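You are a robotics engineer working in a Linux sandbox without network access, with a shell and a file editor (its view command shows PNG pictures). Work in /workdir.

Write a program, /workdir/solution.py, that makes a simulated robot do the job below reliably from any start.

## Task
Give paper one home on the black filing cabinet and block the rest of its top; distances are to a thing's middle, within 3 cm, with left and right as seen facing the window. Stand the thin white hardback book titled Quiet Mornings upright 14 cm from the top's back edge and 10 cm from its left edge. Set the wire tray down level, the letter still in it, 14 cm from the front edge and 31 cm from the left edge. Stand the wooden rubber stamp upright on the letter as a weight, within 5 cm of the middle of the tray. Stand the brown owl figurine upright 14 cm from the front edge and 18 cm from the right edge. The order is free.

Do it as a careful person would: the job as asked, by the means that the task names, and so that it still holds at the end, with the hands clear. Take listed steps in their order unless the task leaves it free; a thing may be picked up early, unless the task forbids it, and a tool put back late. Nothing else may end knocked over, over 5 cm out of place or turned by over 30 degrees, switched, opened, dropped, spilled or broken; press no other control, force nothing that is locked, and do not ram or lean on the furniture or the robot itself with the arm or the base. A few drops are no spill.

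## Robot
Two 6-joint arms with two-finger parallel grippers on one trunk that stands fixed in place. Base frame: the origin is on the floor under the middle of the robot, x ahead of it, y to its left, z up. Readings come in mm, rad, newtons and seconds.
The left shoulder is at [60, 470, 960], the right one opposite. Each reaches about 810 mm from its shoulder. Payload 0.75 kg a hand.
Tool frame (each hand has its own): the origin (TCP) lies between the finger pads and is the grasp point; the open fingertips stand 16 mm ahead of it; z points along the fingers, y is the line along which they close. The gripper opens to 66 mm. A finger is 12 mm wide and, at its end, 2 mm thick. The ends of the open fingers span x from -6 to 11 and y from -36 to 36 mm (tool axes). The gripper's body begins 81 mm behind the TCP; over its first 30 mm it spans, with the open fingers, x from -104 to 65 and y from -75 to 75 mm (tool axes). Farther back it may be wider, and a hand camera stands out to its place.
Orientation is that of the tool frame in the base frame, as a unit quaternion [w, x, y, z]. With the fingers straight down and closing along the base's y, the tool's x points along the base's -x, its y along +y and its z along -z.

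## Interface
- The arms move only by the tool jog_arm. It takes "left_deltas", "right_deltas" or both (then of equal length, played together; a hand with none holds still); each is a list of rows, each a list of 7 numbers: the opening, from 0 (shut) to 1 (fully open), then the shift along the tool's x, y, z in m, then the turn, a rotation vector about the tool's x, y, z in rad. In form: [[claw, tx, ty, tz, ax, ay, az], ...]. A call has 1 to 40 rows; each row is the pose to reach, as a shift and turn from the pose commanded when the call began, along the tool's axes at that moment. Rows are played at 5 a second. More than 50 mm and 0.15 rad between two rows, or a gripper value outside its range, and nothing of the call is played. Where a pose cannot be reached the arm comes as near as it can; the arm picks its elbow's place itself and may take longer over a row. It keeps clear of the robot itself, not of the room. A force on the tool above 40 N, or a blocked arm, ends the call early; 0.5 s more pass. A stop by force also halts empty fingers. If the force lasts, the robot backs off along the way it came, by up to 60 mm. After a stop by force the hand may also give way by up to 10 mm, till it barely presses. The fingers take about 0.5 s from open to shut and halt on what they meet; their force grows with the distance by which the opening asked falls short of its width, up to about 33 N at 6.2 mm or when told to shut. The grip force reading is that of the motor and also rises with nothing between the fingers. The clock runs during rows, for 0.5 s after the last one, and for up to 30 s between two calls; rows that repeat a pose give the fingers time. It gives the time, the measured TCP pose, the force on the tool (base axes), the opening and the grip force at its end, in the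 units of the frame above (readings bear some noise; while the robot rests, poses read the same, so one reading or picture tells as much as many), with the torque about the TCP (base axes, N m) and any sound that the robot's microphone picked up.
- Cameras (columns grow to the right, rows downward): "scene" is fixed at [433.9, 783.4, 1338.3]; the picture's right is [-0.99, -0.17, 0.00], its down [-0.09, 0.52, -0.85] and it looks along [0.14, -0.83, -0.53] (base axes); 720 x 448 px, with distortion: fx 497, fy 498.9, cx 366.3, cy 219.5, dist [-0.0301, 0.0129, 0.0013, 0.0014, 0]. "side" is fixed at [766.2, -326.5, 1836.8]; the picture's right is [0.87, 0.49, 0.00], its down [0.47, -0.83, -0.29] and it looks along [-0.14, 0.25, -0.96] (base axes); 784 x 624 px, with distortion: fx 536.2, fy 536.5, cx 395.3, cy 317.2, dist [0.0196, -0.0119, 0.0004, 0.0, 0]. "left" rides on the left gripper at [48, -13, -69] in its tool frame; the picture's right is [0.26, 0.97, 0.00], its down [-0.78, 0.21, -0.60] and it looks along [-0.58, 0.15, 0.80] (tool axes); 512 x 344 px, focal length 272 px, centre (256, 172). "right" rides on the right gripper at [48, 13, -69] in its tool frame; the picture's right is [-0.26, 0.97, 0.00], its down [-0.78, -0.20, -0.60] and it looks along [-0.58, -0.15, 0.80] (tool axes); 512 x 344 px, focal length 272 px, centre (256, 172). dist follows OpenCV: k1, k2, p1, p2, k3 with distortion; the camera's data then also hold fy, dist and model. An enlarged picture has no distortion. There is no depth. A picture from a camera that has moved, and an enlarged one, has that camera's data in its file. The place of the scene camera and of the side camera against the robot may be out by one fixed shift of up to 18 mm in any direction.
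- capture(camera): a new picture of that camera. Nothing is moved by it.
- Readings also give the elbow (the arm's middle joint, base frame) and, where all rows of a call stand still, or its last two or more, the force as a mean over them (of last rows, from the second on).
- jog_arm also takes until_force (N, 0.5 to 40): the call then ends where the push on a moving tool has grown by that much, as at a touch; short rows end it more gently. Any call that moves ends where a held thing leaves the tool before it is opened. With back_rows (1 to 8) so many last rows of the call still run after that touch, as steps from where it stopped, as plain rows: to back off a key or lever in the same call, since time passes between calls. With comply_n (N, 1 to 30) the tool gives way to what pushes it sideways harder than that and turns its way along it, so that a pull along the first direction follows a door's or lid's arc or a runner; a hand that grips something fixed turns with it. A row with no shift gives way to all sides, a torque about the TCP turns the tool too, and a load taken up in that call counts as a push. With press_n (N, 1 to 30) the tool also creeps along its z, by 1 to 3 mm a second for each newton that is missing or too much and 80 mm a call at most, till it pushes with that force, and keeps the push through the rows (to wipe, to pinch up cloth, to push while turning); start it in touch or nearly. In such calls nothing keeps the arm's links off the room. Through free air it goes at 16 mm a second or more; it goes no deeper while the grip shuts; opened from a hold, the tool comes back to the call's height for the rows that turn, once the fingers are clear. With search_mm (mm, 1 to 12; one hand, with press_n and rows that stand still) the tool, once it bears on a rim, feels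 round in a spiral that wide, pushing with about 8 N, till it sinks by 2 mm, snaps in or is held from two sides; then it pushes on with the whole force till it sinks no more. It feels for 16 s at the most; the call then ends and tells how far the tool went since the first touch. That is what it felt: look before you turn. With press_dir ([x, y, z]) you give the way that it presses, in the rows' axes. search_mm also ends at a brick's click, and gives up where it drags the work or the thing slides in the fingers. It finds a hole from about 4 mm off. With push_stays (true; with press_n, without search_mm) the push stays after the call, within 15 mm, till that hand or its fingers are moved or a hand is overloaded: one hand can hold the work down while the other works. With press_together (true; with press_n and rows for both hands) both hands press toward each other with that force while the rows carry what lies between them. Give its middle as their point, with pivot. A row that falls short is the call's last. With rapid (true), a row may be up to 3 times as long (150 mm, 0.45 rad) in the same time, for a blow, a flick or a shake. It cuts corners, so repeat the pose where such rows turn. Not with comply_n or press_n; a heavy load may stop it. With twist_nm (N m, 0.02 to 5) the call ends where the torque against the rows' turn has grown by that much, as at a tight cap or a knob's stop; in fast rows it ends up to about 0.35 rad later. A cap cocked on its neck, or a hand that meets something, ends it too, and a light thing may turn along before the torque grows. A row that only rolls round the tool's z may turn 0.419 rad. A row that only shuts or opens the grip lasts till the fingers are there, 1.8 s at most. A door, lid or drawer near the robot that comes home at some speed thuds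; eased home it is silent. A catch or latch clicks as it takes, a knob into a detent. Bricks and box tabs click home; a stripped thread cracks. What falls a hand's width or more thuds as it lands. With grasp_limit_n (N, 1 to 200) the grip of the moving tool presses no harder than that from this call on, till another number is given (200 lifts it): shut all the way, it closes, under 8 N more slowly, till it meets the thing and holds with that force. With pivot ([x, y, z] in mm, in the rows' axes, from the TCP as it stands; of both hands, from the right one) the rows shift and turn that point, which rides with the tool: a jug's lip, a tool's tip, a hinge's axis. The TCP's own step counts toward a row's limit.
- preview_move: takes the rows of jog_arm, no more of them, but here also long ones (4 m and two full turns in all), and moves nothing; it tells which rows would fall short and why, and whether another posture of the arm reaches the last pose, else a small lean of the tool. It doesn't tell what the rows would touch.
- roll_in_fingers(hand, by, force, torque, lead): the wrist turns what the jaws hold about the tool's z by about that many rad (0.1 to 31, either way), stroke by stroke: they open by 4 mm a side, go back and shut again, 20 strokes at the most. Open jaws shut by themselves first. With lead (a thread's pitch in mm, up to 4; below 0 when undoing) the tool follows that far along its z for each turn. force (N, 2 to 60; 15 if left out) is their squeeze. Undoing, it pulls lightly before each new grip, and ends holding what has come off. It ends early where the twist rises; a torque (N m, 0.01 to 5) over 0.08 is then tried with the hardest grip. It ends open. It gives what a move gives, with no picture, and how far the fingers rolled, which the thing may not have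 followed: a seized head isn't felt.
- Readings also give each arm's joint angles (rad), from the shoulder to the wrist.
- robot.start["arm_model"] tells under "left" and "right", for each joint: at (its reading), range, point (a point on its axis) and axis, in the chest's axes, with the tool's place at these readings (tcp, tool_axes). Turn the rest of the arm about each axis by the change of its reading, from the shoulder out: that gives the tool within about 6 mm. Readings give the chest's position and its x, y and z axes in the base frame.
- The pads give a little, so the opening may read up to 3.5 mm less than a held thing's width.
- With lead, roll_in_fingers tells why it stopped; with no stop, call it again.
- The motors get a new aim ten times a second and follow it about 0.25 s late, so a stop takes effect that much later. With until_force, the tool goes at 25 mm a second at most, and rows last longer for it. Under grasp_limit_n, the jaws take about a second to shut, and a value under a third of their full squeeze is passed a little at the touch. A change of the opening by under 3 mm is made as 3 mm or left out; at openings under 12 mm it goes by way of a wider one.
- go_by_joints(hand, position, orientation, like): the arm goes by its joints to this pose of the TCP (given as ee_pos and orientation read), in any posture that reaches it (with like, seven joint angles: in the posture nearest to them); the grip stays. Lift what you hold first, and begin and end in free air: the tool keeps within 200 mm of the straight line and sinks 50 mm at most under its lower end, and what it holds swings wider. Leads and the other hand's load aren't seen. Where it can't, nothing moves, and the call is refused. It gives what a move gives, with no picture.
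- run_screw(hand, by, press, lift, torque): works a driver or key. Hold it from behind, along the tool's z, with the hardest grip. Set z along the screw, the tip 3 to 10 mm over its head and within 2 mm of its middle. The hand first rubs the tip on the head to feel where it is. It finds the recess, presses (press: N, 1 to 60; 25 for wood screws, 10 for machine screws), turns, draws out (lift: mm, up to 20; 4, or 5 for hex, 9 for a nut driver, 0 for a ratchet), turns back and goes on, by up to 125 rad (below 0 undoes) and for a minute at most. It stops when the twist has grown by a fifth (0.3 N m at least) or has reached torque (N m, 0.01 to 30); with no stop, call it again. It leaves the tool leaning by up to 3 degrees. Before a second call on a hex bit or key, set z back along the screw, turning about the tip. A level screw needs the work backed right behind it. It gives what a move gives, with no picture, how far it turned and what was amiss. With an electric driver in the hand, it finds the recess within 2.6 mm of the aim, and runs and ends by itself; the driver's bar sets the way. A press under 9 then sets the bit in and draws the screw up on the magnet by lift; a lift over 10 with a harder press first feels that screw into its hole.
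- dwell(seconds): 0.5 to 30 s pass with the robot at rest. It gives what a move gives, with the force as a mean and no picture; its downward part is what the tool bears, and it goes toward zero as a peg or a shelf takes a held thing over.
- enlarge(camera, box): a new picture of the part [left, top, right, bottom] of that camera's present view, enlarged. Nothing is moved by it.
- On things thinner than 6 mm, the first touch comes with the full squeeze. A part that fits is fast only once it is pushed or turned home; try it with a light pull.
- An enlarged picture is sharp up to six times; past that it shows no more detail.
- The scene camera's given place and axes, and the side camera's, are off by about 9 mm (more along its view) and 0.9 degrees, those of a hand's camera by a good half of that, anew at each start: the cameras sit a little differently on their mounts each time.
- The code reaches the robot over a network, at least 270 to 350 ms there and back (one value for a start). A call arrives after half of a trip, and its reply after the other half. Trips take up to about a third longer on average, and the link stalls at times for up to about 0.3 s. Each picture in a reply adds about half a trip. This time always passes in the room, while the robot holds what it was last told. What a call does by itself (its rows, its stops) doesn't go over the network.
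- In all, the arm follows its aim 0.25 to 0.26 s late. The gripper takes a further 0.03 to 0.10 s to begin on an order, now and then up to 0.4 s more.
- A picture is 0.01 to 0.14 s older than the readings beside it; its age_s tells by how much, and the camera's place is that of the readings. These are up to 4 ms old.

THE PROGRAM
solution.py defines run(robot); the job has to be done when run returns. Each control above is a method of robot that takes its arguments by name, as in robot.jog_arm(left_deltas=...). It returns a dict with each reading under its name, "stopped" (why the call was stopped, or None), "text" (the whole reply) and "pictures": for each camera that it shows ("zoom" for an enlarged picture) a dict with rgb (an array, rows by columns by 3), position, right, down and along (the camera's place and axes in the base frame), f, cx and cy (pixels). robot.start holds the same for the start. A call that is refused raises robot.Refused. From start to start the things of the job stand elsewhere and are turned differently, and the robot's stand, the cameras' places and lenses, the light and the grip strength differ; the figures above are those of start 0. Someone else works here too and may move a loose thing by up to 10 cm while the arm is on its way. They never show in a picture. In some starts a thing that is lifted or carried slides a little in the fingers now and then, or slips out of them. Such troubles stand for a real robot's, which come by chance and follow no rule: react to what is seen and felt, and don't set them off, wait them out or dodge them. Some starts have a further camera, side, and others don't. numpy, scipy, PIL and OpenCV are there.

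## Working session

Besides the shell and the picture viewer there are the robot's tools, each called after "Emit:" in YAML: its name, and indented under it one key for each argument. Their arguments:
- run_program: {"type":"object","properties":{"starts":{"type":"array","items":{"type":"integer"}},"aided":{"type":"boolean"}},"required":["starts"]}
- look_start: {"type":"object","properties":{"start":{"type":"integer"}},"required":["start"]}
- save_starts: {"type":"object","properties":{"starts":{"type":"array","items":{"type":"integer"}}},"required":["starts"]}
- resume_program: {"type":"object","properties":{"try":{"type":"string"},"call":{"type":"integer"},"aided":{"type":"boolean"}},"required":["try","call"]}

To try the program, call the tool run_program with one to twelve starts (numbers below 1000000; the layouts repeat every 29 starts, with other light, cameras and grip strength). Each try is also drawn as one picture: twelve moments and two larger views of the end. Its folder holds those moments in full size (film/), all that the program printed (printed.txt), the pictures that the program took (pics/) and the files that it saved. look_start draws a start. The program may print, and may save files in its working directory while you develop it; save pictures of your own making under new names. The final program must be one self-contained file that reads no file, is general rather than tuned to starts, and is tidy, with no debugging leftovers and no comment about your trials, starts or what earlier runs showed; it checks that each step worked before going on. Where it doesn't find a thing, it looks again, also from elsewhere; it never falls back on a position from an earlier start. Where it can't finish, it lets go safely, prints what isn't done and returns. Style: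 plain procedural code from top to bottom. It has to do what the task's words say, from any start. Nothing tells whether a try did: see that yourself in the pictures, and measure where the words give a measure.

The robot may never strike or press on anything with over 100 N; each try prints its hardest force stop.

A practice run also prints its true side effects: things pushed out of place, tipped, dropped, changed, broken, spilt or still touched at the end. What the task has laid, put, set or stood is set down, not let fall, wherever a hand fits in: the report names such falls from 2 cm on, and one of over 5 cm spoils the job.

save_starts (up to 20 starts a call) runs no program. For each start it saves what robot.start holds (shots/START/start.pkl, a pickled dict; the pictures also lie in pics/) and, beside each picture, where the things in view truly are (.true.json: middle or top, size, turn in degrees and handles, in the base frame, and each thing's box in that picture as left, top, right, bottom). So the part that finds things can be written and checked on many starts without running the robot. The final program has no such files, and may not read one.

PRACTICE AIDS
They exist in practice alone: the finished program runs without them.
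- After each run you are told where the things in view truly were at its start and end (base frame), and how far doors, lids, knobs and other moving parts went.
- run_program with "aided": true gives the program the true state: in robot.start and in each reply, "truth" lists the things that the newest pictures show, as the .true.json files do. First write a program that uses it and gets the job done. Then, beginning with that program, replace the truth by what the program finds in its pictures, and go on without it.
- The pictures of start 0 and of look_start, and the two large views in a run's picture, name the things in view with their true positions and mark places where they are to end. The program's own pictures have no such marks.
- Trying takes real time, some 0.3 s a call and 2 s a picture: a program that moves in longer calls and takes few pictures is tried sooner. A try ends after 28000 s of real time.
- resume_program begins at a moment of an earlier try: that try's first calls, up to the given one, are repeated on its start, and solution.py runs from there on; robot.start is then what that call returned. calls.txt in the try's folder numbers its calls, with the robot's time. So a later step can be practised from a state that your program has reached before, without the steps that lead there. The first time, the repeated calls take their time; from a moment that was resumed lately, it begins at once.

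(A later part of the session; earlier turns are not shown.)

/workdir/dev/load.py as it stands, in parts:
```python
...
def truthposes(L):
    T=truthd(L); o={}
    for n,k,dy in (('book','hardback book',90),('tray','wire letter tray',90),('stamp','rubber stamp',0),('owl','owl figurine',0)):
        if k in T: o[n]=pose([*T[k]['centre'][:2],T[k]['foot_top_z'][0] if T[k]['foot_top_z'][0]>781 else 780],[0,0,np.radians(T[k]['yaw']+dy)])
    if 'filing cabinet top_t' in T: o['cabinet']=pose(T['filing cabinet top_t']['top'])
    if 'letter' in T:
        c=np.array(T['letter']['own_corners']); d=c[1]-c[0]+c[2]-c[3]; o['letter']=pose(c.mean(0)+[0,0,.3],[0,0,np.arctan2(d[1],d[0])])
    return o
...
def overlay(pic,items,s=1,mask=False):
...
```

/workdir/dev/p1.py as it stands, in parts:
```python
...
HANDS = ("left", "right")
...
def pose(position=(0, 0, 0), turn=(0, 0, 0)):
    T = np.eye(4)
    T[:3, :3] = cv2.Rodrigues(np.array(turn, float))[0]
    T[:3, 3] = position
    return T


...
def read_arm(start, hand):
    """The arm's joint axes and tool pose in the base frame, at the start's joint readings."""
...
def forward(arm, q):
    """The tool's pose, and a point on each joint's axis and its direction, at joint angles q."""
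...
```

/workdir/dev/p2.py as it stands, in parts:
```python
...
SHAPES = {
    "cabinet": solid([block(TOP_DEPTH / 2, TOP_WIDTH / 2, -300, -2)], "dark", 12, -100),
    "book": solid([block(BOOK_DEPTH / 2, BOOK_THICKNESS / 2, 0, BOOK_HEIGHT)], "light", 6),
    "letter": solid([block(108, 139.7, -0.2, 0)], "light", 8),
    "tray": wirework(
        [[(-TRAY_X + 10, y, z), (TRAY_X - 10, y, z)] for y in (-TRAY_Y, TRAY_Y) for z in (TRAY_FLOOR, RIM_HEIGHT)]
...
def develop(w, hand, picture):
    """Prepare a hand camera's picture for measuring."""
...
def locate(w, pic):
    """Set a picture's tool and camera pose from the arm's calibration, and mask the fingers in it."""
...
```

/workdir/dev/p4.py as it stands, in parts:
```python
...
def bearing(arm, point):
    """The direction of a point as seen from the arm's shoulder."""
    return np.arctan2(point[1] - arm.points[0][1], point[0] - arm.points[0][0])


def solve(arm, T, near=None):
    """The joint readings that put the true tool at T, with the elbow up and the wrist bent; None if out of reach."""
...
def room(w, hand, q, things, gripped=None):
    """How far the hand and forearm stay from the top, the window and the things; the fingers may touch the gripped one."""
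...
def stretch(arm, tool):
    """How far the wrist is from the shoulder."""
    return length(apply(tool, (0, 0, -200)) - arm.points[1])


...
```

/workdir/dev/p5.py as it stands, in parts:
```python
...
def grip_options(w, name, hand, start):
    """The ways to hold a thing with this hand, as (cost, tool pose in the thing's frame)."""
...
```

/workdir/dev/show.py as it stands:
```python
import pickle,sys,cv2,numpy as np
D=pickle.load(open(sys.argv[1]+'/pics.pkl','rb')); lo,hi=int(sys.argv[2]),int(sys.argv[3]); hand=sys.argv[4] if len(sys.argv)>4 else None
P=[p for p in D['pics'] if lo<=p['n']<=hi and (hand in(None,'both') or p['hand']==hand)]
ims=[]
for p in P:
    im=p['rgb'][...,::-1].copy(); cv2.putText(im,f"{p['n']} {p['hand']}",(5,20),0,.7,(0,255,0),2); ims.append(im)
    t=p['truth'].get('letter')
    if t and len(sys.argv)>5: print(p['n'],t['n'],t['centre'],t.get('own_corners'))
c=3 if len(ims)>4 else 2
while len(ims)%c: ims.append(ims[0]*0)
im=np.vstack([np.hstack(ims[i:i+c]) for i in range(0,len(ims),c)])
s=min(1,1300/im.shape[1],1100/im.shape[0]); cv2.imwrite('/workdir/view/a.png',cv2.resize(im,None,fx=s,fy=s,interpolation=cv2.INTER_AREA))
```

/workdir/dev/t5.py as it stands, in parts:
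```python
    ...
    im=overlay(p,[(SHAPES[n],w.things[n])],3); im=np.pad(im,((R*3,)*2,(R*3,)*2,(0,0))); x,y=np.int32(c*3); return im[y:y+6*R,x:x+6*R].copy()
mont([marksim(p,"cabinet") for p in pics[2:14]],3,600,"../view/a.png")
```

Emit:
run_program:
  starts: [0,3,12,13]
  aided: true

```text
start 0: the program ran to its end; ended at 300 s after 126 calls; force stops 0; side effects: book tipped; picture: runs/014_start0/film.png
truly, at the start (base frame, mm): hardback book middle [733.0, 129.0, 903.0], turned -90.0 degrees; filing cabinet top top [640.0, -45.0, 780.0], turned -90.0 degrees; wire letter tray middle [530.0, -272.0, 818.0], turned -89.0 degrees; rubber stamp middle [505.0, 204.0, 819.0], turned -36.0 degrees; wire letter tray top [530.0, -271.0, 784.0], turned -89.0 degrees; owl figurine middle [720.0, -368.0, 831.0], turned -86.0 degrees; letter middle [527.0, -271.0, 784.0], its own corners [[421.0, -413.0, 784.0], [637.0, -409.0, 784.0], [632.0, -130.0, 785.0], [417.0, -134.0, 784.0]], 100% lying open
truly, at the end (base frame, mm): hardback book middle [747.0, 193.0, 791.0], turned -49.0 degrees; filing cabinet top top [640.0, -45.0, 780.0], turned -90.0 degrees; wire letter tray middle [530.0, -272.0, 818.0], turned -89.0 degrees; rubber stamp middle [476.0, 296.0, 819.0], turned -26.0 degrees; wire letter tray top [530.0, -271.0, 784.0], turned -89.0 degrees; owl figurine middle [720.0, -368.0, 831.0], turned -86.0 degrees; letter middle [527.0, -271.0, 784.0], its own corners [[421.0, -413.0, 784.0], [637.0, -409.0, 784.0], [632.0, -130.0, 785.0], [417.0, -134.0, 784.0]], 100% lying open
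truly, parts that move: sixth blind slat turns from 0 (shut) to 85 (open) degrees: 0 at the start, 0 to 0 on the way, 0 at the end; fifth blind slat turns from 0 (shut) to 85 (open) degrees: 0 at the start, 0 to 0 on the way, 0 at the end; seventh blind slat turns from 0 (shut) to 85 (open) degrees: 0 at the start, 0 to 0 on the way, 0 at the end; fourth blind slat turns from 0 (shut) to 85 (open) degrees: 0 at the start, 0 to 0 on the way, 0 at the end; eighth blind slat turns from 0 (shut) to 85 (open) degrees: 0 at the start, 0 to 0 on the way, 0 at the end; upper file drawer slides from 0 (shut) to 360 (open) mm: 0 at the start, 0 to 0 on the way, 0 at the end; second blind slat turns from 0 (shut) to 85 (open) degrees: 0 at the start, 0 to 0 on the way, 0 at the end; third blind slat turns from 0 (shut) to 85 (open) degrees: 0 at the start, 0 to 0 on the way, 0 at the end
The book: an arm was stopped in row 18 (left hand): the held thing left the tool; the commanded pose is now the measured one
The book: it was not found
The book: it was not found
not done: ['book', 'tray', 'stamp', 'owl'] {'book'}

start 3: the program ran to its end; ended at 418 s after 189 calls; force stops 1, the hardest at 40 N; side effects: none; picture: runs/014_start3/film.png
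truly, at the start (base frame, mm): hardback book middle [683.0, 179.0, 903.0], turned -90.0 degrees; filing cabinet top top [590.0, 5.0, 780.0], turned -90.0 degrees; wire letter tray middle [429.0, -252.0, 818.0], turned -89.0 degrees; rubber stamp middle [569.0, 338.0, 819.0], turned 130.0 degrees; wire letter tray top [429.0, -251.0, 784.0], turned -89.0 degrees; owl figurine middle [783.0, -222.0, 831.0], turned 69.0 degrees; letter middle [426.0, -251.0, 784.0], its own corners [[320.0, -392.0, 784.0], [536.0, -389.0, 784.0], [532.0, -110.0, 785.0], [316.0, -113.0, 784.0]], 100% lying open
truly, at the end (base frame, mm): hardback book middle [707.0, 302.0, 903.0], turned -89.0 degrees; filing cabinet top top [590.0, 5.0, 780.0], turned -90.0 degrees; wire letter tray middle [475.0, 89.0, 818.0], turned -90.0 degrees; rubber stamp middle [479.0, 91.0, 823.0], turned 122.0 degrees; wire letter tray top [475.0, 89.0, 784.0], turned -90.0 degrees; owl figurine middle [783.0, -222.0, 831.0], turned 69.0 degrees
truly, parts that move: seventh blind slat turns from 0 (shut) to 85 (open) degrees: 0 at the start, 0 to 0 on the way, 0 at the end; eighth blind slat turns from 0 (shut) to 85 (open) degrees: 0 at the start, 0 to 0 on the way, 0 at the end; sixth blind slat turns from 0 (shut) to 85 (open) degrees: 0 at the start, 0 to 0 on the way, 0 at the end; ninth blind slat turns from 0 (shut) to 85 (open) degrees: 0 at the start, 0 to 0 on the way, 0 at the end; fifth blind slat turns from 0 (shut) to 85 (open) degrees: 0 at the start, 0 to 0 on the way, 0 at the end; fourth blind slat turns from 0 (shut) to 85 (open) degrees: 0 at the start, 0 to 0 on the way, 0 at the end; third blind slat turns from 0 (shut) to 85 (open) degrees: 0 at the start, 0 to 0 on the way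, 0 at the end; second blind slat turns from 0 (shut) to 85 (open) degrees: 0 at the start, 0 to 0 on the way, 0 at the end
The owl: no hand can reach it
The owl: no hand can reach it
The owl: no hand can reach it
not done: ['owl'] set()

start 12: the program ran to its end; ended at 531 s after 231 calls; force stops 4, the hardest at 40 N; side effects: none; picture: runs/014_start12/film.png
truly, at the start (base frame, mm): hardback book middle [683.0, 79.0, 903.0], turned -90.0 degrees; filing cabinet top top [590.0, -95.0, 780.0], turned -90.0 degrees; wire letter tray middle [445.0, -245.0, 818.0], turned -89.0 degrees; rubber stamp middle [514.0, 162.0, 819.0], turned 92.0 degrees; wire letter tray top [445.0, -244.0, 784.0], turned -89.0 degrees; owl figurine middle [791.0, -320.0, 831.0], turned -15.0 degrees; mouse wheel middle [400.0, 612.0, 803.0], turned to 0.0 degrees (shut 0.0, open 360.0); computer mouse middle [377.0, 619.0, 796.0], turned -106.0 degrees; mouse mat middle [343.0, 642.0, 784.0], turned -90.0 degrees; pad plus key middle [363.0, 830.0, 795.0], slid to -0.0 (shut 0.0, open 1.0); pad minus key middle [384.0, 830.0, 795.0], slid to -0.0 (shut 0.0, open 1.0); drinking glass middle [546.0, 696.0, 840.0], turned -90.0 degrees; pad star key middle [405.0, 831.0, 795.0], slid to -0.0 (shut 0.0, open 1.0); pad slash key middle [427.0, 832.0, 795.0], slid to -0.0 (shut 0.0, open 1.0); pad equals key middle [362.0, 849.0, 795.0], slid to -0.0 (shut 0.0, open 1.0); pad three key middle [383.0, 850.0, 795.0], slid to -0.0 (shut 0.0, open 1.0)
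truly, at the end (base frame, mm): hardback book middle [704.0, 201.0, 903.0], turned -90.0 degrees; filing cabinet top top [590.0, -95.0, 780.0], turned -90.0 degrees; wire letter tray middle [477.0, -11.0, 818.0], turned -90.0 degrees; rubber stamp middle [476.0, -10.0, 823.0], turned 99.0 degrees; wire letter tray top [477.0, -10.0, 784.0], turned -90.0 degrees; owl figurine middle [791.0, -320.0, 831.0], turned -15.0 degrees
truly, parts that move: mouse wheel turns from 0 (shut) to 360 (open) degrees: 0 at the start, 0 to 0 on the way, 0 at the end; pad plus key slides from 0 (shut) to 1 (open) mm: -0 at the start, -0 to -0 on the way, -0 at the end; pad minus key slides from 0 (shut) to 1 (open) mm: -0 at the start, -0 to -0 on the way, -0 at the end; pad star key slides from 0 (shut) to 1 (open) mm: -0 at the start, -0 to -0 on the way, -0 at the end; pad slash key slides from 0 (shut) to 1 (open) mm: -0 at the start, -0 to -0 on the way, -0 at the end; pad equals key slides from 0 (shut) to 1 (open) mm: -0 at the start, -0 to -0 on the way, -0 at the end; pad three key slides from 0 (shut) to 1 (open) mm: -0 at the start, -0 to -0 on the way, -0 at the end; seventh blind slat turns from 0 (shut) to 85 (open) degrees: 0 at the start, 0 to 0 on the way, 0 at the end
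The book: an arm was stopped in row 7 (left hand): the force on the tool passed its limit at 40 N (the readings are from after the stop); the commanded pose is now the measured one
The tray: it is not in the fingers
The owl: it was not where it seemed to be
not done: ['owl'] set()

start 13: the program ran to its end; ended at 411 s after 176 calls; force stops 4, the hardest at 40 N; side effects: none; picture: runs/014_start13/film.png
truly, at the start (base frame, mm): hardback book middle [733.0, 179.0, 903.0], turned -90.0 degrees; filing cabinet top top [640.0, 5.0, 780.0], turned -90.0 degrees; wire letter tray middle [528.0, -261.0, 818.0], turned -89.0 degrees; rubber stamp middle [438.0, 308.0, 819.0], turned -126.0 degrees; wire letter tray top [528.0, -260.0, 784.0], turned -89.0 degrees; owl figurine middle [779.0, -221.0, 831.0], turned -8.0 degrees; letter middle [525.0, -260.0, 784.0], its own corners [[419.0, -401.0, 784.0], [635.0, -398.0, 784.0], [631.0, -119.0, 785.0], [415.0, -122.0, 784.0]], 100% lying open
truly, at the end (base frame, mm): hardback book middle [755.0, 296.0, 903.0], turned -90.0 degrees; filing cabinet top top [640.0, 5.0, 780.0], turned -90.0 degrees; wire letter tray middle [526.0, 87.0, 818.0], turned -90.0 degrees; rubber stamp middle [527.0, 90.0, 823.0], turned -112.0 degrees; wire letter tray top [525.0, 88.0, 784.0], turned -90.0 degrees; owl figurine middle [779.0, -221.0, 831.0], turned -8.0 degrees
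truly, parts that move: sixth blind slat turns from 0 (shut) to 85 (open) degrees: 0 at the start, 0 to 0 on the way, 0 at the end; fifth blind slat turns from 0 (shut) to 85 (open) degrees: 0 at the start, 0 to 0 on the way, 0 at the end; seventh blind slat turns from 0 (shut) to 85 (open) degrees: 0 at the start, 0 to 0 on the way, 0 at the end; fourth blind slat turns from 0 (shut) to 85 (open) degrees: 0 at the start, 0 to 0 on the way, 0 at the end; eighth blind slat turns from 0 (shut) to 85 (open) degrees: 0 at the start, 0 to 0 on the way, 0 at the end; upper file drawer slides from 0 (shut) to 360 (open) mm: 0 at the start, 0 to 0 on the way, 0 at the end; third blind slat turns from 0 (shut) to 85 (open) degrees: 0 at the start, 0 to 0 on the way, 0 at the end; second blind slat turns from 0 (shut) to 85 (open) degrees: 0 at the start, 0 to 0 on the way, 0 at the end
The book: an arm was stopped in row 7 (left hand): the force on the tool passed its limit at 40 N (the readings are from after the stop); the commanded pose is now the measured one
The owl: no hand can reach it
The owl: no hand can reach it
not done: ['owl'] set()
```

```bash
cd /workdir; grep -v "follow True.* 200 " runs/014_start0/log.txt | cut -c1-200 | sed -n '7,60p'
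```

```text
[25 41s] plan stamp [479.9 297.8 780. ] {'left': [0.35, -0.21, -0.91]}
[27 74s] follow True stamp 0 [508.2 206.9 780. ] -36.5 0.98 264 @27 [505 204 819] yaw -36.0 z [780 858] tilt 0
[28 76s]   glide [-0.8 -1.  -0.2]
[29 80s]   glide [0.  1.2 0.3]
[31 82s] at stamp l [510.9 207.  849.6] gap 66.1 F [0 0 0] @31 [505 204 819] yaw -36.0 z [780 858] tilt 0
[32 85s] shut stamp l [511.1 207.4 849.6] gap 27.9 F [0 0 0] @32 [506 205 819] yaw -36.0 z [780 859] tilt 2
[34 89s]   glide [-1.7  0.8 -5.1]
[35 91s]   glide [ 1.5 -0.7  2. ]
[36 91s] way stamp l [512.6 206.7 867.7] gap 27.9 F [ 0  0 -8] @36 [508 204 838] yaw -35.0 z [798 878] tilt 2
[37 97s]   glide [ 1.1 -0.6  1.9]
[38 97s] way stamp l [483.8 298.  867.5] gap 27.9 F [12 -5 -6] @38 [479 295 838] yaw -27.0 z [798 878] tilt 2
[39 100s]   glide [-0.6  1.6  0.8]
[40 100s] down stamp l [482.1 300.2 850.4] gap 27.9 F [2 0 4] @40 [477 298 820] yaw -26.0 z [780 860] tilt 3
[41 103s] rest stamp l [480.9 300.2 849.1] gap 27.9 F [-5  2 -3] @41 [476 298 820] yaw -26.0 z [780 859] tilt 2
[43 106s] open stamp l [480.8 299.5 849.2] gap 65.9 F [ 3 -2  0] @43 [476 296 819] yaw -26.0 z [780 858] tilt 0
[44 111s]   glide [0.1 0.7 0.9]
[44 111s] off stamp l [450.5 312.6 923.1] gap 65.9 F [13 -3 -4] @44 [476 296 819] yaw -26.0 z [780 858] tilt 0
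[53 128s] plan book [759.9 250.7 780. ] {'left': [0.99, 0.0, -0.15]}
[55 136s] follow True book 0 [738.8 128.6 780. ] -1.0 0.91 542 @55 [733 129 903] yaw -90.0 z [ 780 1026] tilt 0
[56 139s]   glide [ 0.1  0.  -3.1]
[57 144s]   glide [ 0.2 -0.6  0.9]
[59 146s] at book l [723.8 128.4 995.4] gap 65.9 F [-7  6  0] @59 [733 129 903] yaw -90.0 z [ 780 1026] tilt 0
[60 149s] shut book l [724.  128.2 996.9] gap 21.8 F [-9  6  0] @60 [733 127 903] yaw -90.0 z [ 780 1026] tilt 1
[62 153s]   glide [  0.   -0.2 -14.5]
[63 156s]   glide [-0.5  0.7 23.4]
[64 159s]   glide [-0.6  0.2 23.6]
[65 162s]   glide [-0.4  1.7 23.9]
[66 165s]   glide [-0.4  2.8 23. ]
[67 165s] way book l [ 723.6  131.  1036. ] gap 15.8 F [12 -6 23] @67 [731 128 903] yaw -92.0 z [ 780 1026] tilt 0
[68 170s] STOPPED stopped in row 18 (left hand): the held thing left the tool; the commanded pose is now the measured one
[69 172s] rest book l [739.5 232.3 979.9] gap 0.0 F [ 4 -2  0] @69 [747 193 791] yaw -49.0 z [780 802] tilt 90
[71 175s] open book l [739.4 232.5 979.2] gap 66.1 F [1 0 0] @71 [747 193 791] yaw -49.0 z [780 802] tilt 90
[72 181s]   glide [ 0.3 -1.  -1.6]
[72 181s] off book l [ 622.5  231.8 1003.3] gap 66.1 F [16 -8 -4] @72 [747 193 791] yaw -49.0 z [780 802] tilt 90
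[81 196s] follow False book 200 [738.8 128.6 780. ] -1.0 0.20 1851 @81 [747 193 791] yaw -49.0 z [780 802] tilt 90
[90 216s] follow False book 200 [738.8 128.6 780. ] -1.0 0.17 3614 @90 [747 193 791] yaw -49.0 z [780 802] tilt 90
[99 238s] follow False book 200 [738.8 128.6 780. ] -1.0 0.18 1842 @99 [747 193 791] yaw -49.0 z [780 802] tilt 90
[108 257s] follow False book 200 [738.8 128.6 780. ] -1.0 0.17 3598 @108 [747 193 791] yaw -49.0 z [780 802] tilt 90
[117 279s] follow False book 200 [738.8 128.6 780. ] -1.0 0.17 1834 @117 [747 193 791] yaw -49.0 z [780 802] tilt 90
[126 299s] follow False book 200 [738.8 128.6 780. ] -1.0 0.16 3587 @126 [747 193 791] yaw -49.0 z [780 802] tilt 90
```

View /workdir/runs/014_start0/film.png

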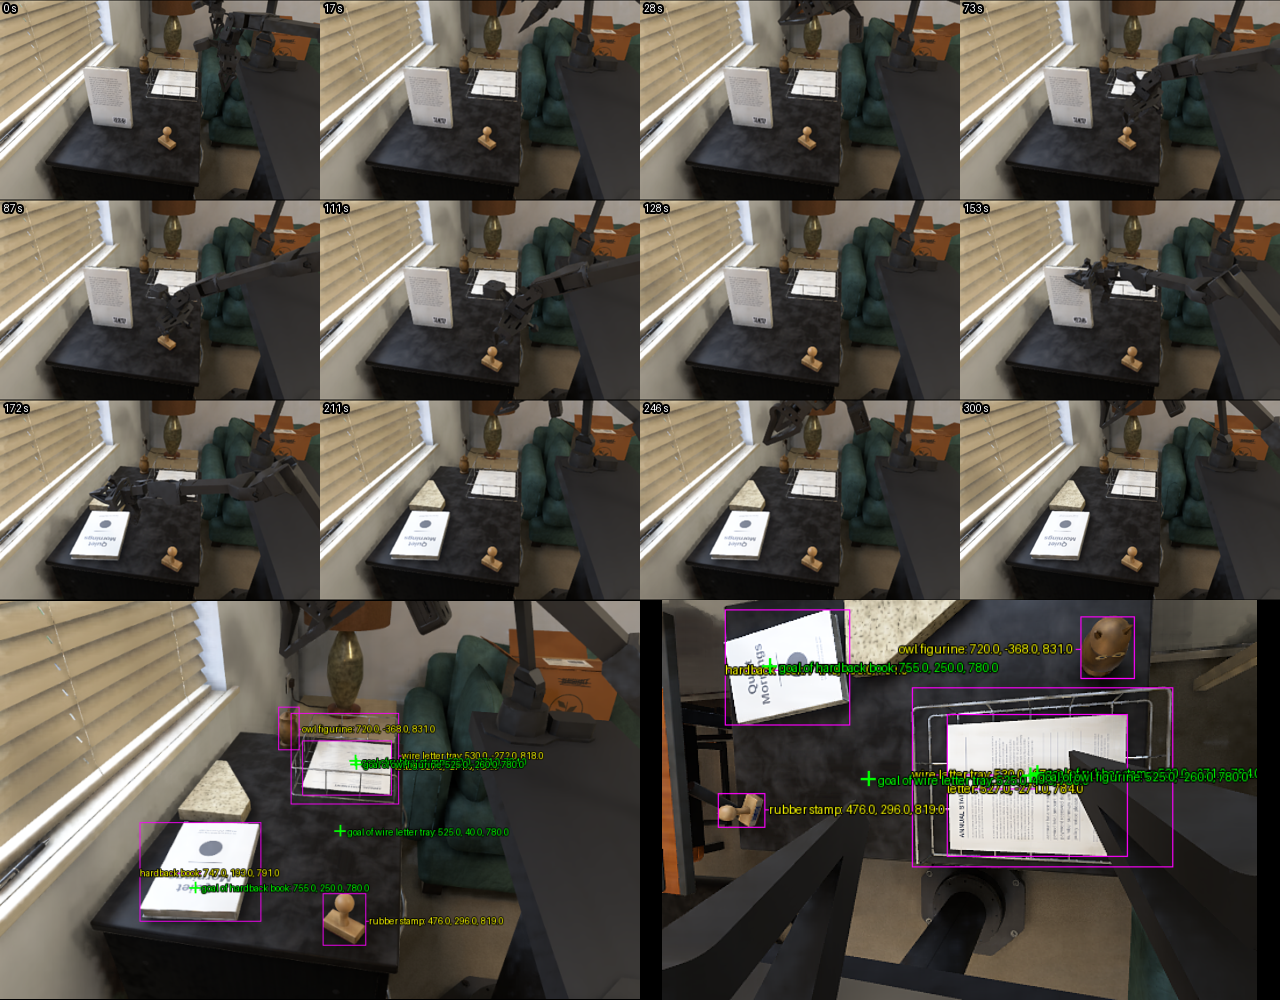

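```bash
cd /workdir; python - <<'E'
import pickle,numpy as np
np.set_printoptions(precision=3,suppress=True,linewidth=200)
D=pickle.load(open('runs/014_start0/pics.pkl','rb'))
for j in D['jogs']:
    if 59<=j['n']<=68: print(j['n'],j['t'],len(j['a']['left_deltas']),np.array(j['a']['left_deltas'][-1])*[1,1e3,1e3,1e3,1,1,1],j['left']['ee_pos'],j['left']['opening'],j['left']['wrist_force'],j['left']['joint angles'][1:4:2])
E
cd dev; python show.py ../runs/014_start0 55 71 left; cd ..; for s in 3 12 13; do echo == $s; grep -v "follow True.* 200 \|glide\|cal True\| rest \| off " runs/014_start$s/log.txt | cut -c1-170 | awk '/plan book/{p=1} /plan tray/{p=0} p'; done
```

```text
60 149.3 6 [0. 0. 0. 0. 0. 0. 0.] [726.1, 137.6, 993.6] 21.8 [-9.3, 6.6, -0.5] [0.963, 0.789]
61 151.1 4 [ 0.    17.969  1.825 -3.136 -0.005  0.025 -0.011] [726.5, 137.5, 994.6] 21.8 [-9.3, 7.2, -4.3] [0.963, 0.784]
62 153.3 7 [ 0.    28.857  2.453 -5.754 -0.003  0.017 -0.01 ] [726.3, 137.4, 994.8] 21.8 [3.9, -1.9, -14.4] [0.962, 0.778]
63 156.3 8 [ 0.    14.157  1.404 -2.65  -0.003  0.011 -0.005] [725.9, 138.1, 1032.2] 16.4 [-0.2, 1.0, -7.7] [0.925, 0.747]
64 159.0 9 [  0.    -52.337  -4.728   8.392   0.007  -0.059   0.043] [726.0, 137.9, 1032.7] 15.8 [18.9, -14.2, 9.4] [0.923, 0.761]
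65 161.9 10 [  0.    -23.673  -3.683   3.47    0.015  -0.044   0.02 ] [725.9, 139.2, 1032.5] 15.8 [2.4, -0.4, 14.6] [0.92, 0.759]
66 164.6 9 [  0.    -24.053   0.464   2.677   0.005  -0.031   0.021] [725.7, 139.8, 1032.3] 15.8 [12.2, -6.6, 23.9] [0.92, 0.763]
68 170.0 22 [   0.      21.495 -122.908   19.646    0.019    0.013    0.001] [740.6, 242.4, 977.6] 0.0 [5.7, -2.3, 0.0] [0.801, 1.121]
== 3
[56 132s] plan book [706.1 310.4 780. ] {'left': [0.8, 0.01, -0.61]}
[58 138s] follow True book 0 [686.1 191.2 780. ] 0.4 1.00 388 @58 [683 179 903] yaw -90.0 z [ 780 1026] tilt 0
[62 148s] at book l [671.6 190.  996.1] gap 65.9 F [11 -9  3] @62 [684 180 903] yaw -90.0 z [ 780 1026] tilt 0
[63 151s] shut book l [670.9 190.6 994.7] gap 21.9 F [ 5 -5  2] @63 [684 181 903] yaw -90.0 z [ 780 1026] tilt 1
[67 157s] way book l [ 671.4  190.2 1007.6] gap 21.9 F [  3  -1 -12] @67 [684 181 915] yaw -90.0 z [ 792 1039] tilt 0
[68 159s] STOPPED stopped in row 5 (left hand): the force on the tool passed its limit at 40 N (the readings are from after the stop); the commanded pose is now the measu
[72 168s] way book l [ 691.7  310.9 1010.5] gap 21.9 F [ 26 -10  -6] @72 [707 300 919] yaw -90.0 z [ 795 1043] tilt 1
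[76 175s] down book l [692.2 310.9 995.8] gap 21.9 F [-8  3  0] @76 [708 301 905] yaw -90.0 z [ 781 1029] tilt 1
[79 181s] open book l [692.3 311.9 995.6] gap 65.9 F [ 4 -1  2] @79 [707 302 903] yaw -89.0 z [ 780 1026] tilt 0
== 12
[53 127s] plan book [715.9 199.8 780. ] {'left': [0.99, -0.01, -0.15]}
[55 135s] follow True book 0 [693.7  78.3 780. ] -0.3 0.91 487 @55 [683  79 903] yaw -90.0 z [ 780 1026] tilt 0
[59 145s] at book l [679.6  80.1 998.4] gap 66.0 F [-1  2  0] @59 [683  79 903] yaw -90.0 z [ 780 1026] tilt 0
[60 148s] shut book l [679.7  80.  999. ] gap 21.8 F [-5  6  0] @60 [683  79 903] yaw -90.0 z [ 780 1026] tilt 0
[64 156s] STOPPED stopped in row 8 (left hand): the force on the tool passed its limit at 40 N (the readings are from after the stop); the commanded pose is now the measu
[67 162s] STOPPED stopped in row 6 (left hand): the force on the tool passed its limit at 40 N (the readings are from after the stop); the commanded pose is now the measu
[71 168s] way book l [ 680.3   80.1 1009.4] gap 21.8 F [ 11  -9 -13] @71 [684  80 914] yaw -90.0 z [ 791 1037] tilt 0
[72 170s] STOPPED stopped in row 4 (left hand): the force on the tool passed its limit at 40 N (the readings are from after the stop); the commanded pose is now the measu
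[75 179s] STOPPED stopped in row 7 (left hand): the force on the tool passed its limit at 40 N (the readings are from after the stop); the commanded pose is now the measu
[78 184s] open book l [ 702.6  200.9 1004.2] gap 65.6 F [ 2 -1  1] @78 [704 201 903] yaw -90.0 z [ 780 1026] tilt 0
== 13
[54 128s] plan book [757.1 308.2 780. ] {'left': [0.94, 0.01, -0.34]}
[56 136s] follow True book 0 [737.7 189.5 780. ] 0.7 0.90 531 @56 [733 179 903] yaw -90.0 z [ 780 1026] tilt 0
[60 145s] at book l [723.3 187.9 999.8] gap 65.9 F [ 9 -7  1] @60 [733 179 903] yaw -90.0 z [ 780 1026] tilt 0
[61 148s] shut book l [723.2 188.1 999.1] gap 21.7 F [0 0 0] @61 [733 180 903] yaw -90.0 z [ 780 1026] tilt 0
[65 156s] STOPPED stopped in row 2 (left hand): the force on the tool passed its limit at 40 N (the readings are from after the stop); the commanded pose is now the measu
[68 160s] way book l [ 723.7  187.2 1010.8] gap 21.7 F [  1   0 -11] @68 [733 179 915] yaw -90.0 z [ 791 1038] tilt 0
[69 162s] STOPPED stopped in row 6 (left hand): the force on the tool passed its limit at 40 N (the readings are from after the stop); the commanded pose is now the measu
[72 171s] STOPPED stopped in row 7 (left hand): the force on the tool passed its limit at 40 N (the readings are from after the stop); the commanded pose is now the measu
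[75 176s] open book l [743.8 306.4 998.8] gap 65.7 F [ 1 -1  0] @75 [755 296 903] yaw -90.0 z [ 780 1026] tilt 0
```

View /workdir/view/a.png

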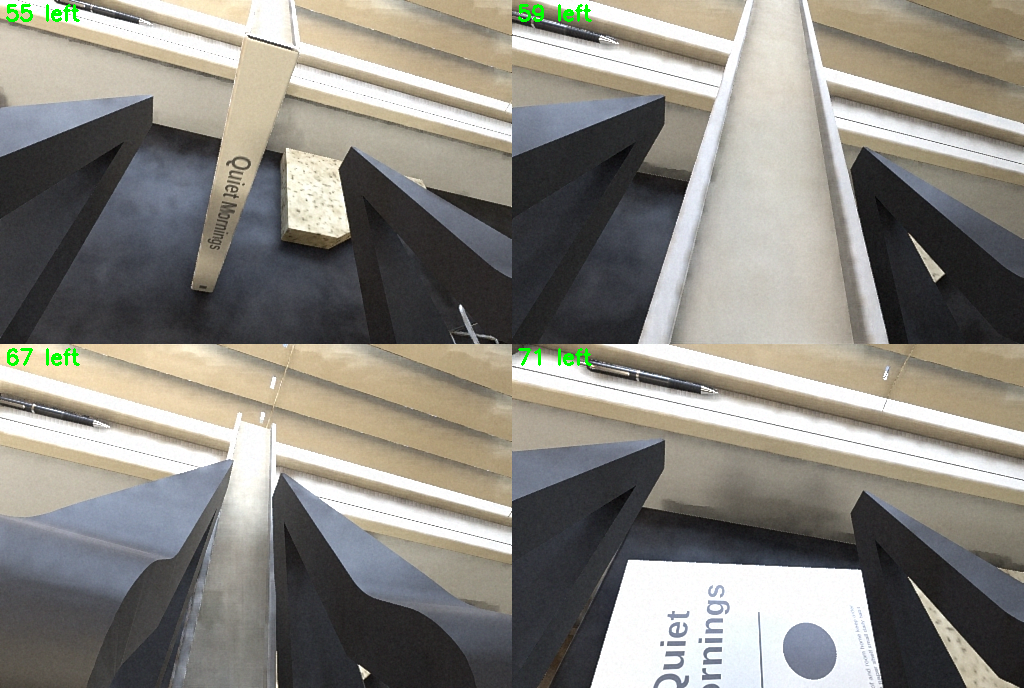

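```bash
cd /workdir; for s in 3 12 13; do echo == $s; grep -v "follow True.* 200 \|glide\|cal True\| rest \| off \| open " runs/014_start$s/log.txt | sed 's/(the readings.*//; s/ F \[[^]]*\]//g' | cut -c1-170 | awk '/plan tray/{p=1} p'; done
```

```text
== 3
[89 200s] plan tray [478.6  97.8 780. ] {'left': [0.49, -0.24, -0.84], 'right': [0.0, 0.0, -1.0]}
[93 214s] follow True tray 0 [ 436.6 -245.6  780. ] 1.4 0.81 966 @93 [ 429 -252  818] yaw -89.0 z [779 858] tilt 0
[100 227s] at tray l [440.7 -72.9 863.4] gap 65.9 r [ 450.  -417.5  858.4] gap 65.9 @100 [ 429 -252  818] yaw -89.0 z [779 858] tilt 0
[101 230s] shut tray l [441.  -73.2 861. ] gap 1.9 r [ 450.9 -418.3  858.9] gap 1.4 @101 [ 430 -251  819] yaw -89.0 z [779 858] tilt 0
[106 237s] way tray l [441.9 -73.3 876.3] gap 1.6 r [ 452.1 -419.2  876.5] gap 1.4 @106 [ 431 -253  836] yaw -89.0 z [795 877] tilt 1
[112 256s] way tray l [446.4 267.5 877.6] gap 1.4 r [447.6 -77.  875.2] gap 1.1 @112 [437  88 836] yaw -90.0 z [786 886] tilt 4
[116 262s] way tray l [487.8 269.7 875.6] gap 1.4 r [491.8 -75.2 878.1] gap 1.1 @116 [478  90 836] yaw -90.0 z [789 883] tilt 3
[118 266s] down tray l [488.1 268.7 860.5] gap 1.4 r [491.2 -76.6 857.6] gap 1.1 @118 [477  89 819] yaw -90.0 z [779 860] tilt 0
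[132 296s] plan stamp [479.   97.8 784.5] {'left': [0.39, -0.12, -0.91]}
[134 306s] follow True stamp 0 [424.7 355.8 780. ] -54.0 0.98 251 @134 [425 348 819] yaw 125.0 z [780 858] tilt 0
[138 314s] at stamp l [427.  356.  848.1] gap 65.6 @138 [425 348 819] yaw 125.0 z [780 858] tilt 0
[139 317s] shut stamp l [427.  356.  848.1] gap 27.3 @139 [427 349 820] yaw 124.0 z [780 860] tilt 3
[142 323s] way stamp l [425.7 356.6 946.1] gap 27.3 @142 [426 349 918] yaw 124.0 z [878 958] tilt 3
[144 332s] way stamp l [481.9  98.3 949.3] gap 27.3 @144 [479  90 921] yaw 122.0 z [881 960] tilt 2
[146 337s] near stamp l [482.   97.3 879.3] gap 27.3 @146 [480  90 850] yaw 122.0 z [810 890] tilt 3
[148 341s] down stamp l [482.3  98.3 859.6] gap 27.3 @148 [480  91 830] yaw 123.0 z [790 871] tilt 3
== 12
[88 204s] plan tray [484.1  -8.3 780. ] {'left': [0.39, -0.35, -0.85], 'right': [0.0, 0.0, -1.0]}
[92 221s] follow True tray 0 [ 452.4 -243.4  780. ] 0.6 0.80 1011 @92 [ 445 -245  818] yaw -89.0 z [779 858] tilt 0
[99 234s] at tray l [460.3 -69.1 859.1] gap 65.6 r [ 464.9 -416.6  857.8] gap 66.0 @99 [ 445 -245  818] yaw -89.0 z [779 858] tilt 0
[100 238s] shut tray l [460.8 -68.2 858.9] gap 0.7 r [ 465.7 -417.5  857.8] gap 1.5 @100 [ 446 -243  819] yaw -89.0 z [779 858] tilt 0
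[105 244s] way tray l [460.7 -69.5 878. ] gap 0.7 r [ 466.7 -418.1  874. ] gap 1.5 @105 [ 446 -243  837] yaw -89.0 z [795 879] tilt 1
[109 256s] way tray l [465.6 165.1 877.8] gap 0.0 r [ 461.5 -182.5  871.6] gap 1.4 @109 [441  -8 837] yaw -90.0 z [789 885] tilt 2
[123 287s] plan tray [484.1  -8.3 780. ] {'left': [0.0, 0.0, -1.0], 'right': [0.0, 0.0, -1.0]}
[127 302s] follow True tray 0 [447.8  -5.1 780. ] 0.0 0.78 848 @127 [439  -8 818] yaw -89.0 z [779 858] tilt 0
[134 314s] at tray l [458.7 165.8 858.5] gap 66.0 r [ 459.9 -178.2  857.1] gap 65.8 @134 [439  -8 818] yaw -89.0 z [779 858] tilt 0
[135 318s] shut tray l [460.  168.2 858.5] gap 0.5 r [ 460.9 -179.3  857.6] gap 1.0 @135 [439  -7 819] yaw -89.0 z [779 858] tilt 0
[139 322s] way tray l [459.5 169.4 871.3] gap 0.5 r [ 461.5 -177.9  872.6] gap 1.0 @139 [440  -6 833] yaw -89.0 z [793 874] tilt 0
[142 325s] way tray l [461.7 163.9 878.2] gap 0.5 r [ 460.1 -183.5  874.8] gap 1.0 @142 [440 -10 837] yaw -90.0 z [795 878] tilt 1
[145 329s] way tray l [497.3 166.3 874.6] gap 0.5 r [ 494.1 -181.7  875.5] gap 1.0 @145 [479  -9 835] yaw -90.0 z [783 888] tilt 5
[147 333s] down tray l [499.5 163.6 860.8] gap 0.3 r [ 496.9 -183.6  858.4] gap 0.9 @147 [478 -10 821] yaw -90.0 z [779 862] tilt 1
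[161 362s] plan stamp [486.1  -8.  784.5] {'left': [0.35, -0.21, -0.91]}
[163 372s] follow True stamp 0 [436.  247.6 780. ] -84.5 0.98 261 @163 [426 246 819] yaw 95.0 z [780 858] tilt 0
[166 378s] at stamp l [436.6 247.7 847. ] gap 65.6 @166 [426 246 819] yaw 95.0 z [780 858] tilt 0
[167 381s] shut stamp l [437.  247.6 847.1] gap 26.5 @167 [426 246 819] yaw 94.0 z [780 858] tilt 0
[170 387s] way stamp l [436.2 248.7 945.6] gap 26.5 @170 [426 246 918] yaw 95.0 z [879 957] tilt 0
[172 397s] way stamp l [486.7  -9.  947.9] gap 26.4 @172 [478 -11 919] yaw 98.0 z [880 959] tilt 1
[174 402s] near stamp l [488.7  -8.6 878. ] gap 26.4 @174 [480 -10 849] yaw 98.0 z [810 888] tilt 0
[176 405s] down stamp l [486.3  -7.4 857.8] gap 26.4 @176 [477  -9 829] yaw 98.0 z [790 868] tilt 0
[189 433s] plan owl [ 481.6 -308.2  780. ] {'right': [0.79, 0.43, -0.43]}
[191 444s] follow False owl 0 [ 799.  -322.5  780. ] -0.4 0.16 281 @191 [ 791 -320  831] yaw -15.0 z [780 882] tilt 0
[200 460s] plan owl [ 481.6 -308.2  780. ] {'right': [0.79, 0.43, -0.43]}
[202 471s] follow False owl 0 [ 799.  -322.7  780. ] -0.4 0.17 276 @202 [ 791 -320  831] yaw -15.0 z [780 882] tilt 0
[211 487s] plan owl [ 481.6 -308.2  780. ] {'right': [0.79, 0.43, -0.43]}
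[213 498s] follow False owl 0 [ 799.  -322.5  780. ] -0.4 0.20 284 @213 [ 791 -320  831] yaw -15.0 z [780 882] tilt 0
== 13
[85 197s] plan tray [529.4  95.7 780. ] {'left': [0.49, -0.55, -0.67], 'right': [0.0, 0.0, -1.0]}
[89 214s] follow True tray 0 [ 535.6 -255.1  780. ] 1.3 0.65 1095 @89 [ 528 -261  818] yaw -89.0 z [779 858] tilt 0
[99 234s] at tray l [540.9 -78.8 858.5] gap 65.7 r [ 550.  -427.2  860.8] gap 65.9 @99 [ 528 -261  818] yaw -89.0 z [779 858] tilt 0
[100 237s] shut tray l [539.4 -81.1 861. ] gap 1.7 r [ 550.1 -425.4  861.4] gap 3.2 @100 [ 528 -259  819] yaw -89.0 z [780 859] tilt 0
[103 243s] STOPPED stopped in row 6 (left hand): the force on the tool passed its limit at 40 N 
[107 247s] way tray l [539.7 -80.3 877.6] gap 1.7 r [ 549.4 -424.5  877.1] gap 3.2 @107 [ 528 -259  836] yaw -89.0 z [796 876] tilt 0
[113 269s] way tray l [537.3 267.8 877.4] gap 1.1 r [538.6 -75.5 876. ] gap 3.2 @113 [528  90 834] yaw -90.0 z [785 883] tilt 4
[116 275s] down tray l [538.3 265.4 859.2] gap 1.1 r [539.8 -76.9 862.4] gap 3.2 @116 [526  88 818] yaw -90.0 z [779 858] tilt 0
[130 305s] plan stamp [529.9  94.7 784.5] {'left': [0.39, -0.11, -0.91]}
[132 315s] follow True stamp 0 [476.2 349.3 780. ] 62.0 0.98 363 @132 [476 343 819] yaw -117.0 z [780 858] tilt 0
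[135 322s] at stamp l [477.3 347.3 848.9] gap 65.7 @135 [476 343 819] yaw -117.0 z [780 858] tilt 0
[136 325s] shut stamp l [477.8 347.7 849. ] gap 27.6 @136 [476 344 819] yaw -117.0 z [780 859] tilt 1
[139 331s] way stamp l [476.1 347.6 946.7] gap 27.6 @139 [475 343 917] yaw -117.0 z [878 957] tilt 1
[141 340s] way stamp l [533.1  93.5 948.5] gap 27.6 @141 [529  89 918] yaw -112.0 z [879 958] tilt 1
[143 346s] near stamp l [533.   92.2 880.4] gap 27.6 @143 [528  88 849] yaw -112.0 z [810 888] tilt 0
[145 349s] down stamp l [531.5  93.3 859. ] gap 27.6 @145 [527  89 828] yaw -111.0 z [789 867] tilt 0
```

```bash
cd /workdir/dev; cat >> load.py <<'E'
def loadjob(run,n=10**6):
    D=pickle.load(open(f'/workdir/runs/{run}/pics.pkl','rb')); P=[p for p in D['pics'] if p['n']<=n]
    w=SimpleNamespace(arms={h:read_arm(D['start'],h) for h in HANDS},things=dict(P[-1]['things']),lost=set())
    for p in P: w.arms[p['hand']].errors=p['errors']
    return w,D
def repic(w,p):
    a=w.arms[p['hand']]; a.q=p['q']; a.gap=p['gap']; cam=forward(a,a.q)[0]@p['mount']
    r=locate(w,develop(w,p['hand'],dict(rgb=p['rgb'],f=p['f'],cx=256,cy=172,position=cam[:3,3],right=cam[:3,0],down=cam[:3,1],along=cam[:3,2]))); r.n=p['n']; r.truth=p['truth']; return r
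E
cat > t10.py <<'E'
from load import *
for run in ('014_start3','014_start13','014_start12'):
    w,D=loadjob(run); st=w.things['owl']; a=w.arms['right']; print(run,st[:3,3],a.errors[:6],a.limits.T.ravel())
    for cost,g in grip_options(w,'owl','right',st):
        T=st@g; p=np.degrees(np.arcsin(-T[2,2]))
        if p<33 and abs(np.arctan2(T[1,2],T[0,2])-bearing(a,st[:3,3]))<.35:
            q=solve(a,T); print(round(p),round(stretch(a,T)),None if q is None else (q,round(room(w,'right',q,w.things,'owl'))),solve(a,T@pose((0,0,-85))))
w,D=loadjob('014_start12',191); p=repic(w,[p for p in D['pics'] if p['n']==191][0])
im=overlay(p,[(SHAPES['owl'],w.things['owl'])],2); cv2.imwrite('../view/a.png',im)
w,D=loadjob('014_start12')
for p in D['pics']:
    t=p['truth'].get('letter')
    if p['n'] in (105,109,142,145): print(p['n'],t['n'],t['own_corners'])
E
python t10.py
```

```text
014_start3 [ 792.52 -210.65  780.  ] [-0.    0.01 -0.01  0.03 -0.02  0.02] [-3.05 -1.82  0.03 -3.05 -1.83 -3.05  3.05  1.22  3.11  3.05  2.2   3.05]
14 594 None [ 0.5   0.89  1.3  -2.19  0.57  2.34]
14 582 None None
14 594 None [ 0.18  0.89  1.3   2.13  0.56 -2.38]
20 598 None [ 0.49  0.86  1.25 -1.91  0.46  2.05]
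20 587 None None
20 598 None [ 0.19  0.86  1.25  1.84  0.46 -2.09]
26 605 None [ 0.48  0.84  1.18 -1.48  0.42  1.62]
26 595 None None
26 605 None [ 0.2   0.84  1.18  1.42  0.42 -1.67]
32 615 None [ 0.47  0.85  1.07 -1.02  0.46  1.16]
32 605 None None
32 615 None [ 0.21  0.85  1.07  0.96  0.46 -1.2 ]
014_start13 [ 788.52 -211.6   780.  ] [-0.01 -0.01  0.01  0.06 -0.03 -0.03] [-3.05 -1.82  0.03 -3.05 -1.83 -3.05  3.05  1.22  3.11  3.05  2.2   3.05]
14 590 None [ 0.51  0.88  1.31 -2.24  0.59  2.41]
14 578 None None
14 590 None [ 0.19  0.88  1.31  2.12  0.59 -2.35]
20 594 None [ 0.51  0.85  1.26 -1.96  0.49  2.13]
20 583 None None
20 594 None [ 0.2   0.85  1.26  1.84  0.49 -2.07]
26 601 None [ 0.5   0.83  1.19 -1.54  0.43  1.71]
26 591 (array([ 0.35,  1.17,  0.64, -0.06,  0.23,  0.03]), 21) None
26 601 None [ 0.21  0.83  1.19  1.42  0.43 -1.65]
32 610 None [ 0.48  0.84  1.08 -1.07  0.46  1.24]
32 601 None None
32 610 None [ 0.22  0.84  1.08  0.96  0.46 -1.18]
014_start12 [ 799.07 -322.49  780.  ] [-0.    0.02 -0.01 -0.01 -0.01  0.01] [-3.05 -1.82  0.03 -3.05 -1.83 -3.05  3.05  1.22  3.11  3.05  2.2   3.05]
14 571 (array([ 0.3 ,  1.12,  0.89, -1.92,  0.43,  2.06]), -7) [ 0.37  0.82  1.44 -2.23  0.6   2.45]
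14 559 None None
14 571 (array([ 0.1 ,  1.12,  0.89,  1.95,  0.43, -2.09]), -7) [ 0.03  0.82  1.44  2.26  0.6  -2.47]
20 575 (array([ 0.3 ,  1.1 ,  0.85, -1.54,  0.38,  1.69]), 1) [ 0.36  0.78  1.4  -1.99  0.48  2.21]
20 564 None None
20 575 (array([ 0.1 ,  1.1 ,  0.85,  1.57,  0.38, -1.71]), 1) [ 0.04  0.78  1.4   2.02  0.48 -2.23]
26 582 (array([ 0.29,  1.11,  0.77, -1.1 ,  0.4 ,  1.25]), 9) [ 0.35  0.76  1.33 -1.61  0.41  1.82]
26 571 None None
26 582 (array([ 0.11,  1.11,  0.77,  1.13,  0.4 , -1.27]), 9) [ 0.05  0.76  1.33  1.64  0.41 -1.85]
32 591 (array([ 0.29,  1.14,  0.64, -0.73,  0.5 ,  0.88]), 18) [ 0.34  0.76  1.24 -1.14  0.41  1.35]
32 581 (array([ 0.2 ,  1.08,  0.78,  0.01,  0.28, -0.01]), 18) None
32 591 (array([ 0.11,  1.14,  0.64,  0.76,  0.5 , -0.9 ]), 18) [ 0.06  0.76  1.24  1.16  0.41 -1.37]
105 105 [[338.0, -384.0, 801.0], [554.0, -377.0, 801.0], [546.0, -99.0, 805.0], [330.0, -105.0, 805.0]]
105 105 [[338.0, -384.0, 801.0], [554.0, -377.0, 801.0], [546.0, -99.0, 805.0], [330.0, -105.0, 805.0]]
109 109 [[329.0, -146.0, 802.0], [545.0, -143.0, 795.0], [541.0, 136.0, 804.0], [325.0, 133.0, 811.0]]
109 109 [[329.0, -146.0, 802.0], [545.0, -143.0, 795.0], [541.0, 136.0, 804.0], [325.0, 133.0, 811.0]]
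142 142 [[334.0, -128.0, 800.0], [549.0, -134.0, 803.0], [557.0, 145.0, 806.0], [341.0, 151.0, 803.0]]
142 142 [[334.0, -128.0, 800.0], [549.0, -134.0, 803.0], [557.0, 145.0, 806.0], [341.0, 151.0, 803.0]]
145 145 [[375.0, -127.0, 792.0], [590.0, -133.0, 812.0], [598.0, 146.0, 811.0], [383.0, 152.0, 790.0]]
145 145 [[375.0, -127.0, 792.0], [590.0, -133.0, 812.0], [598.0, 146.0, 811.0], [383.0, 152.0, 790.0]]
```

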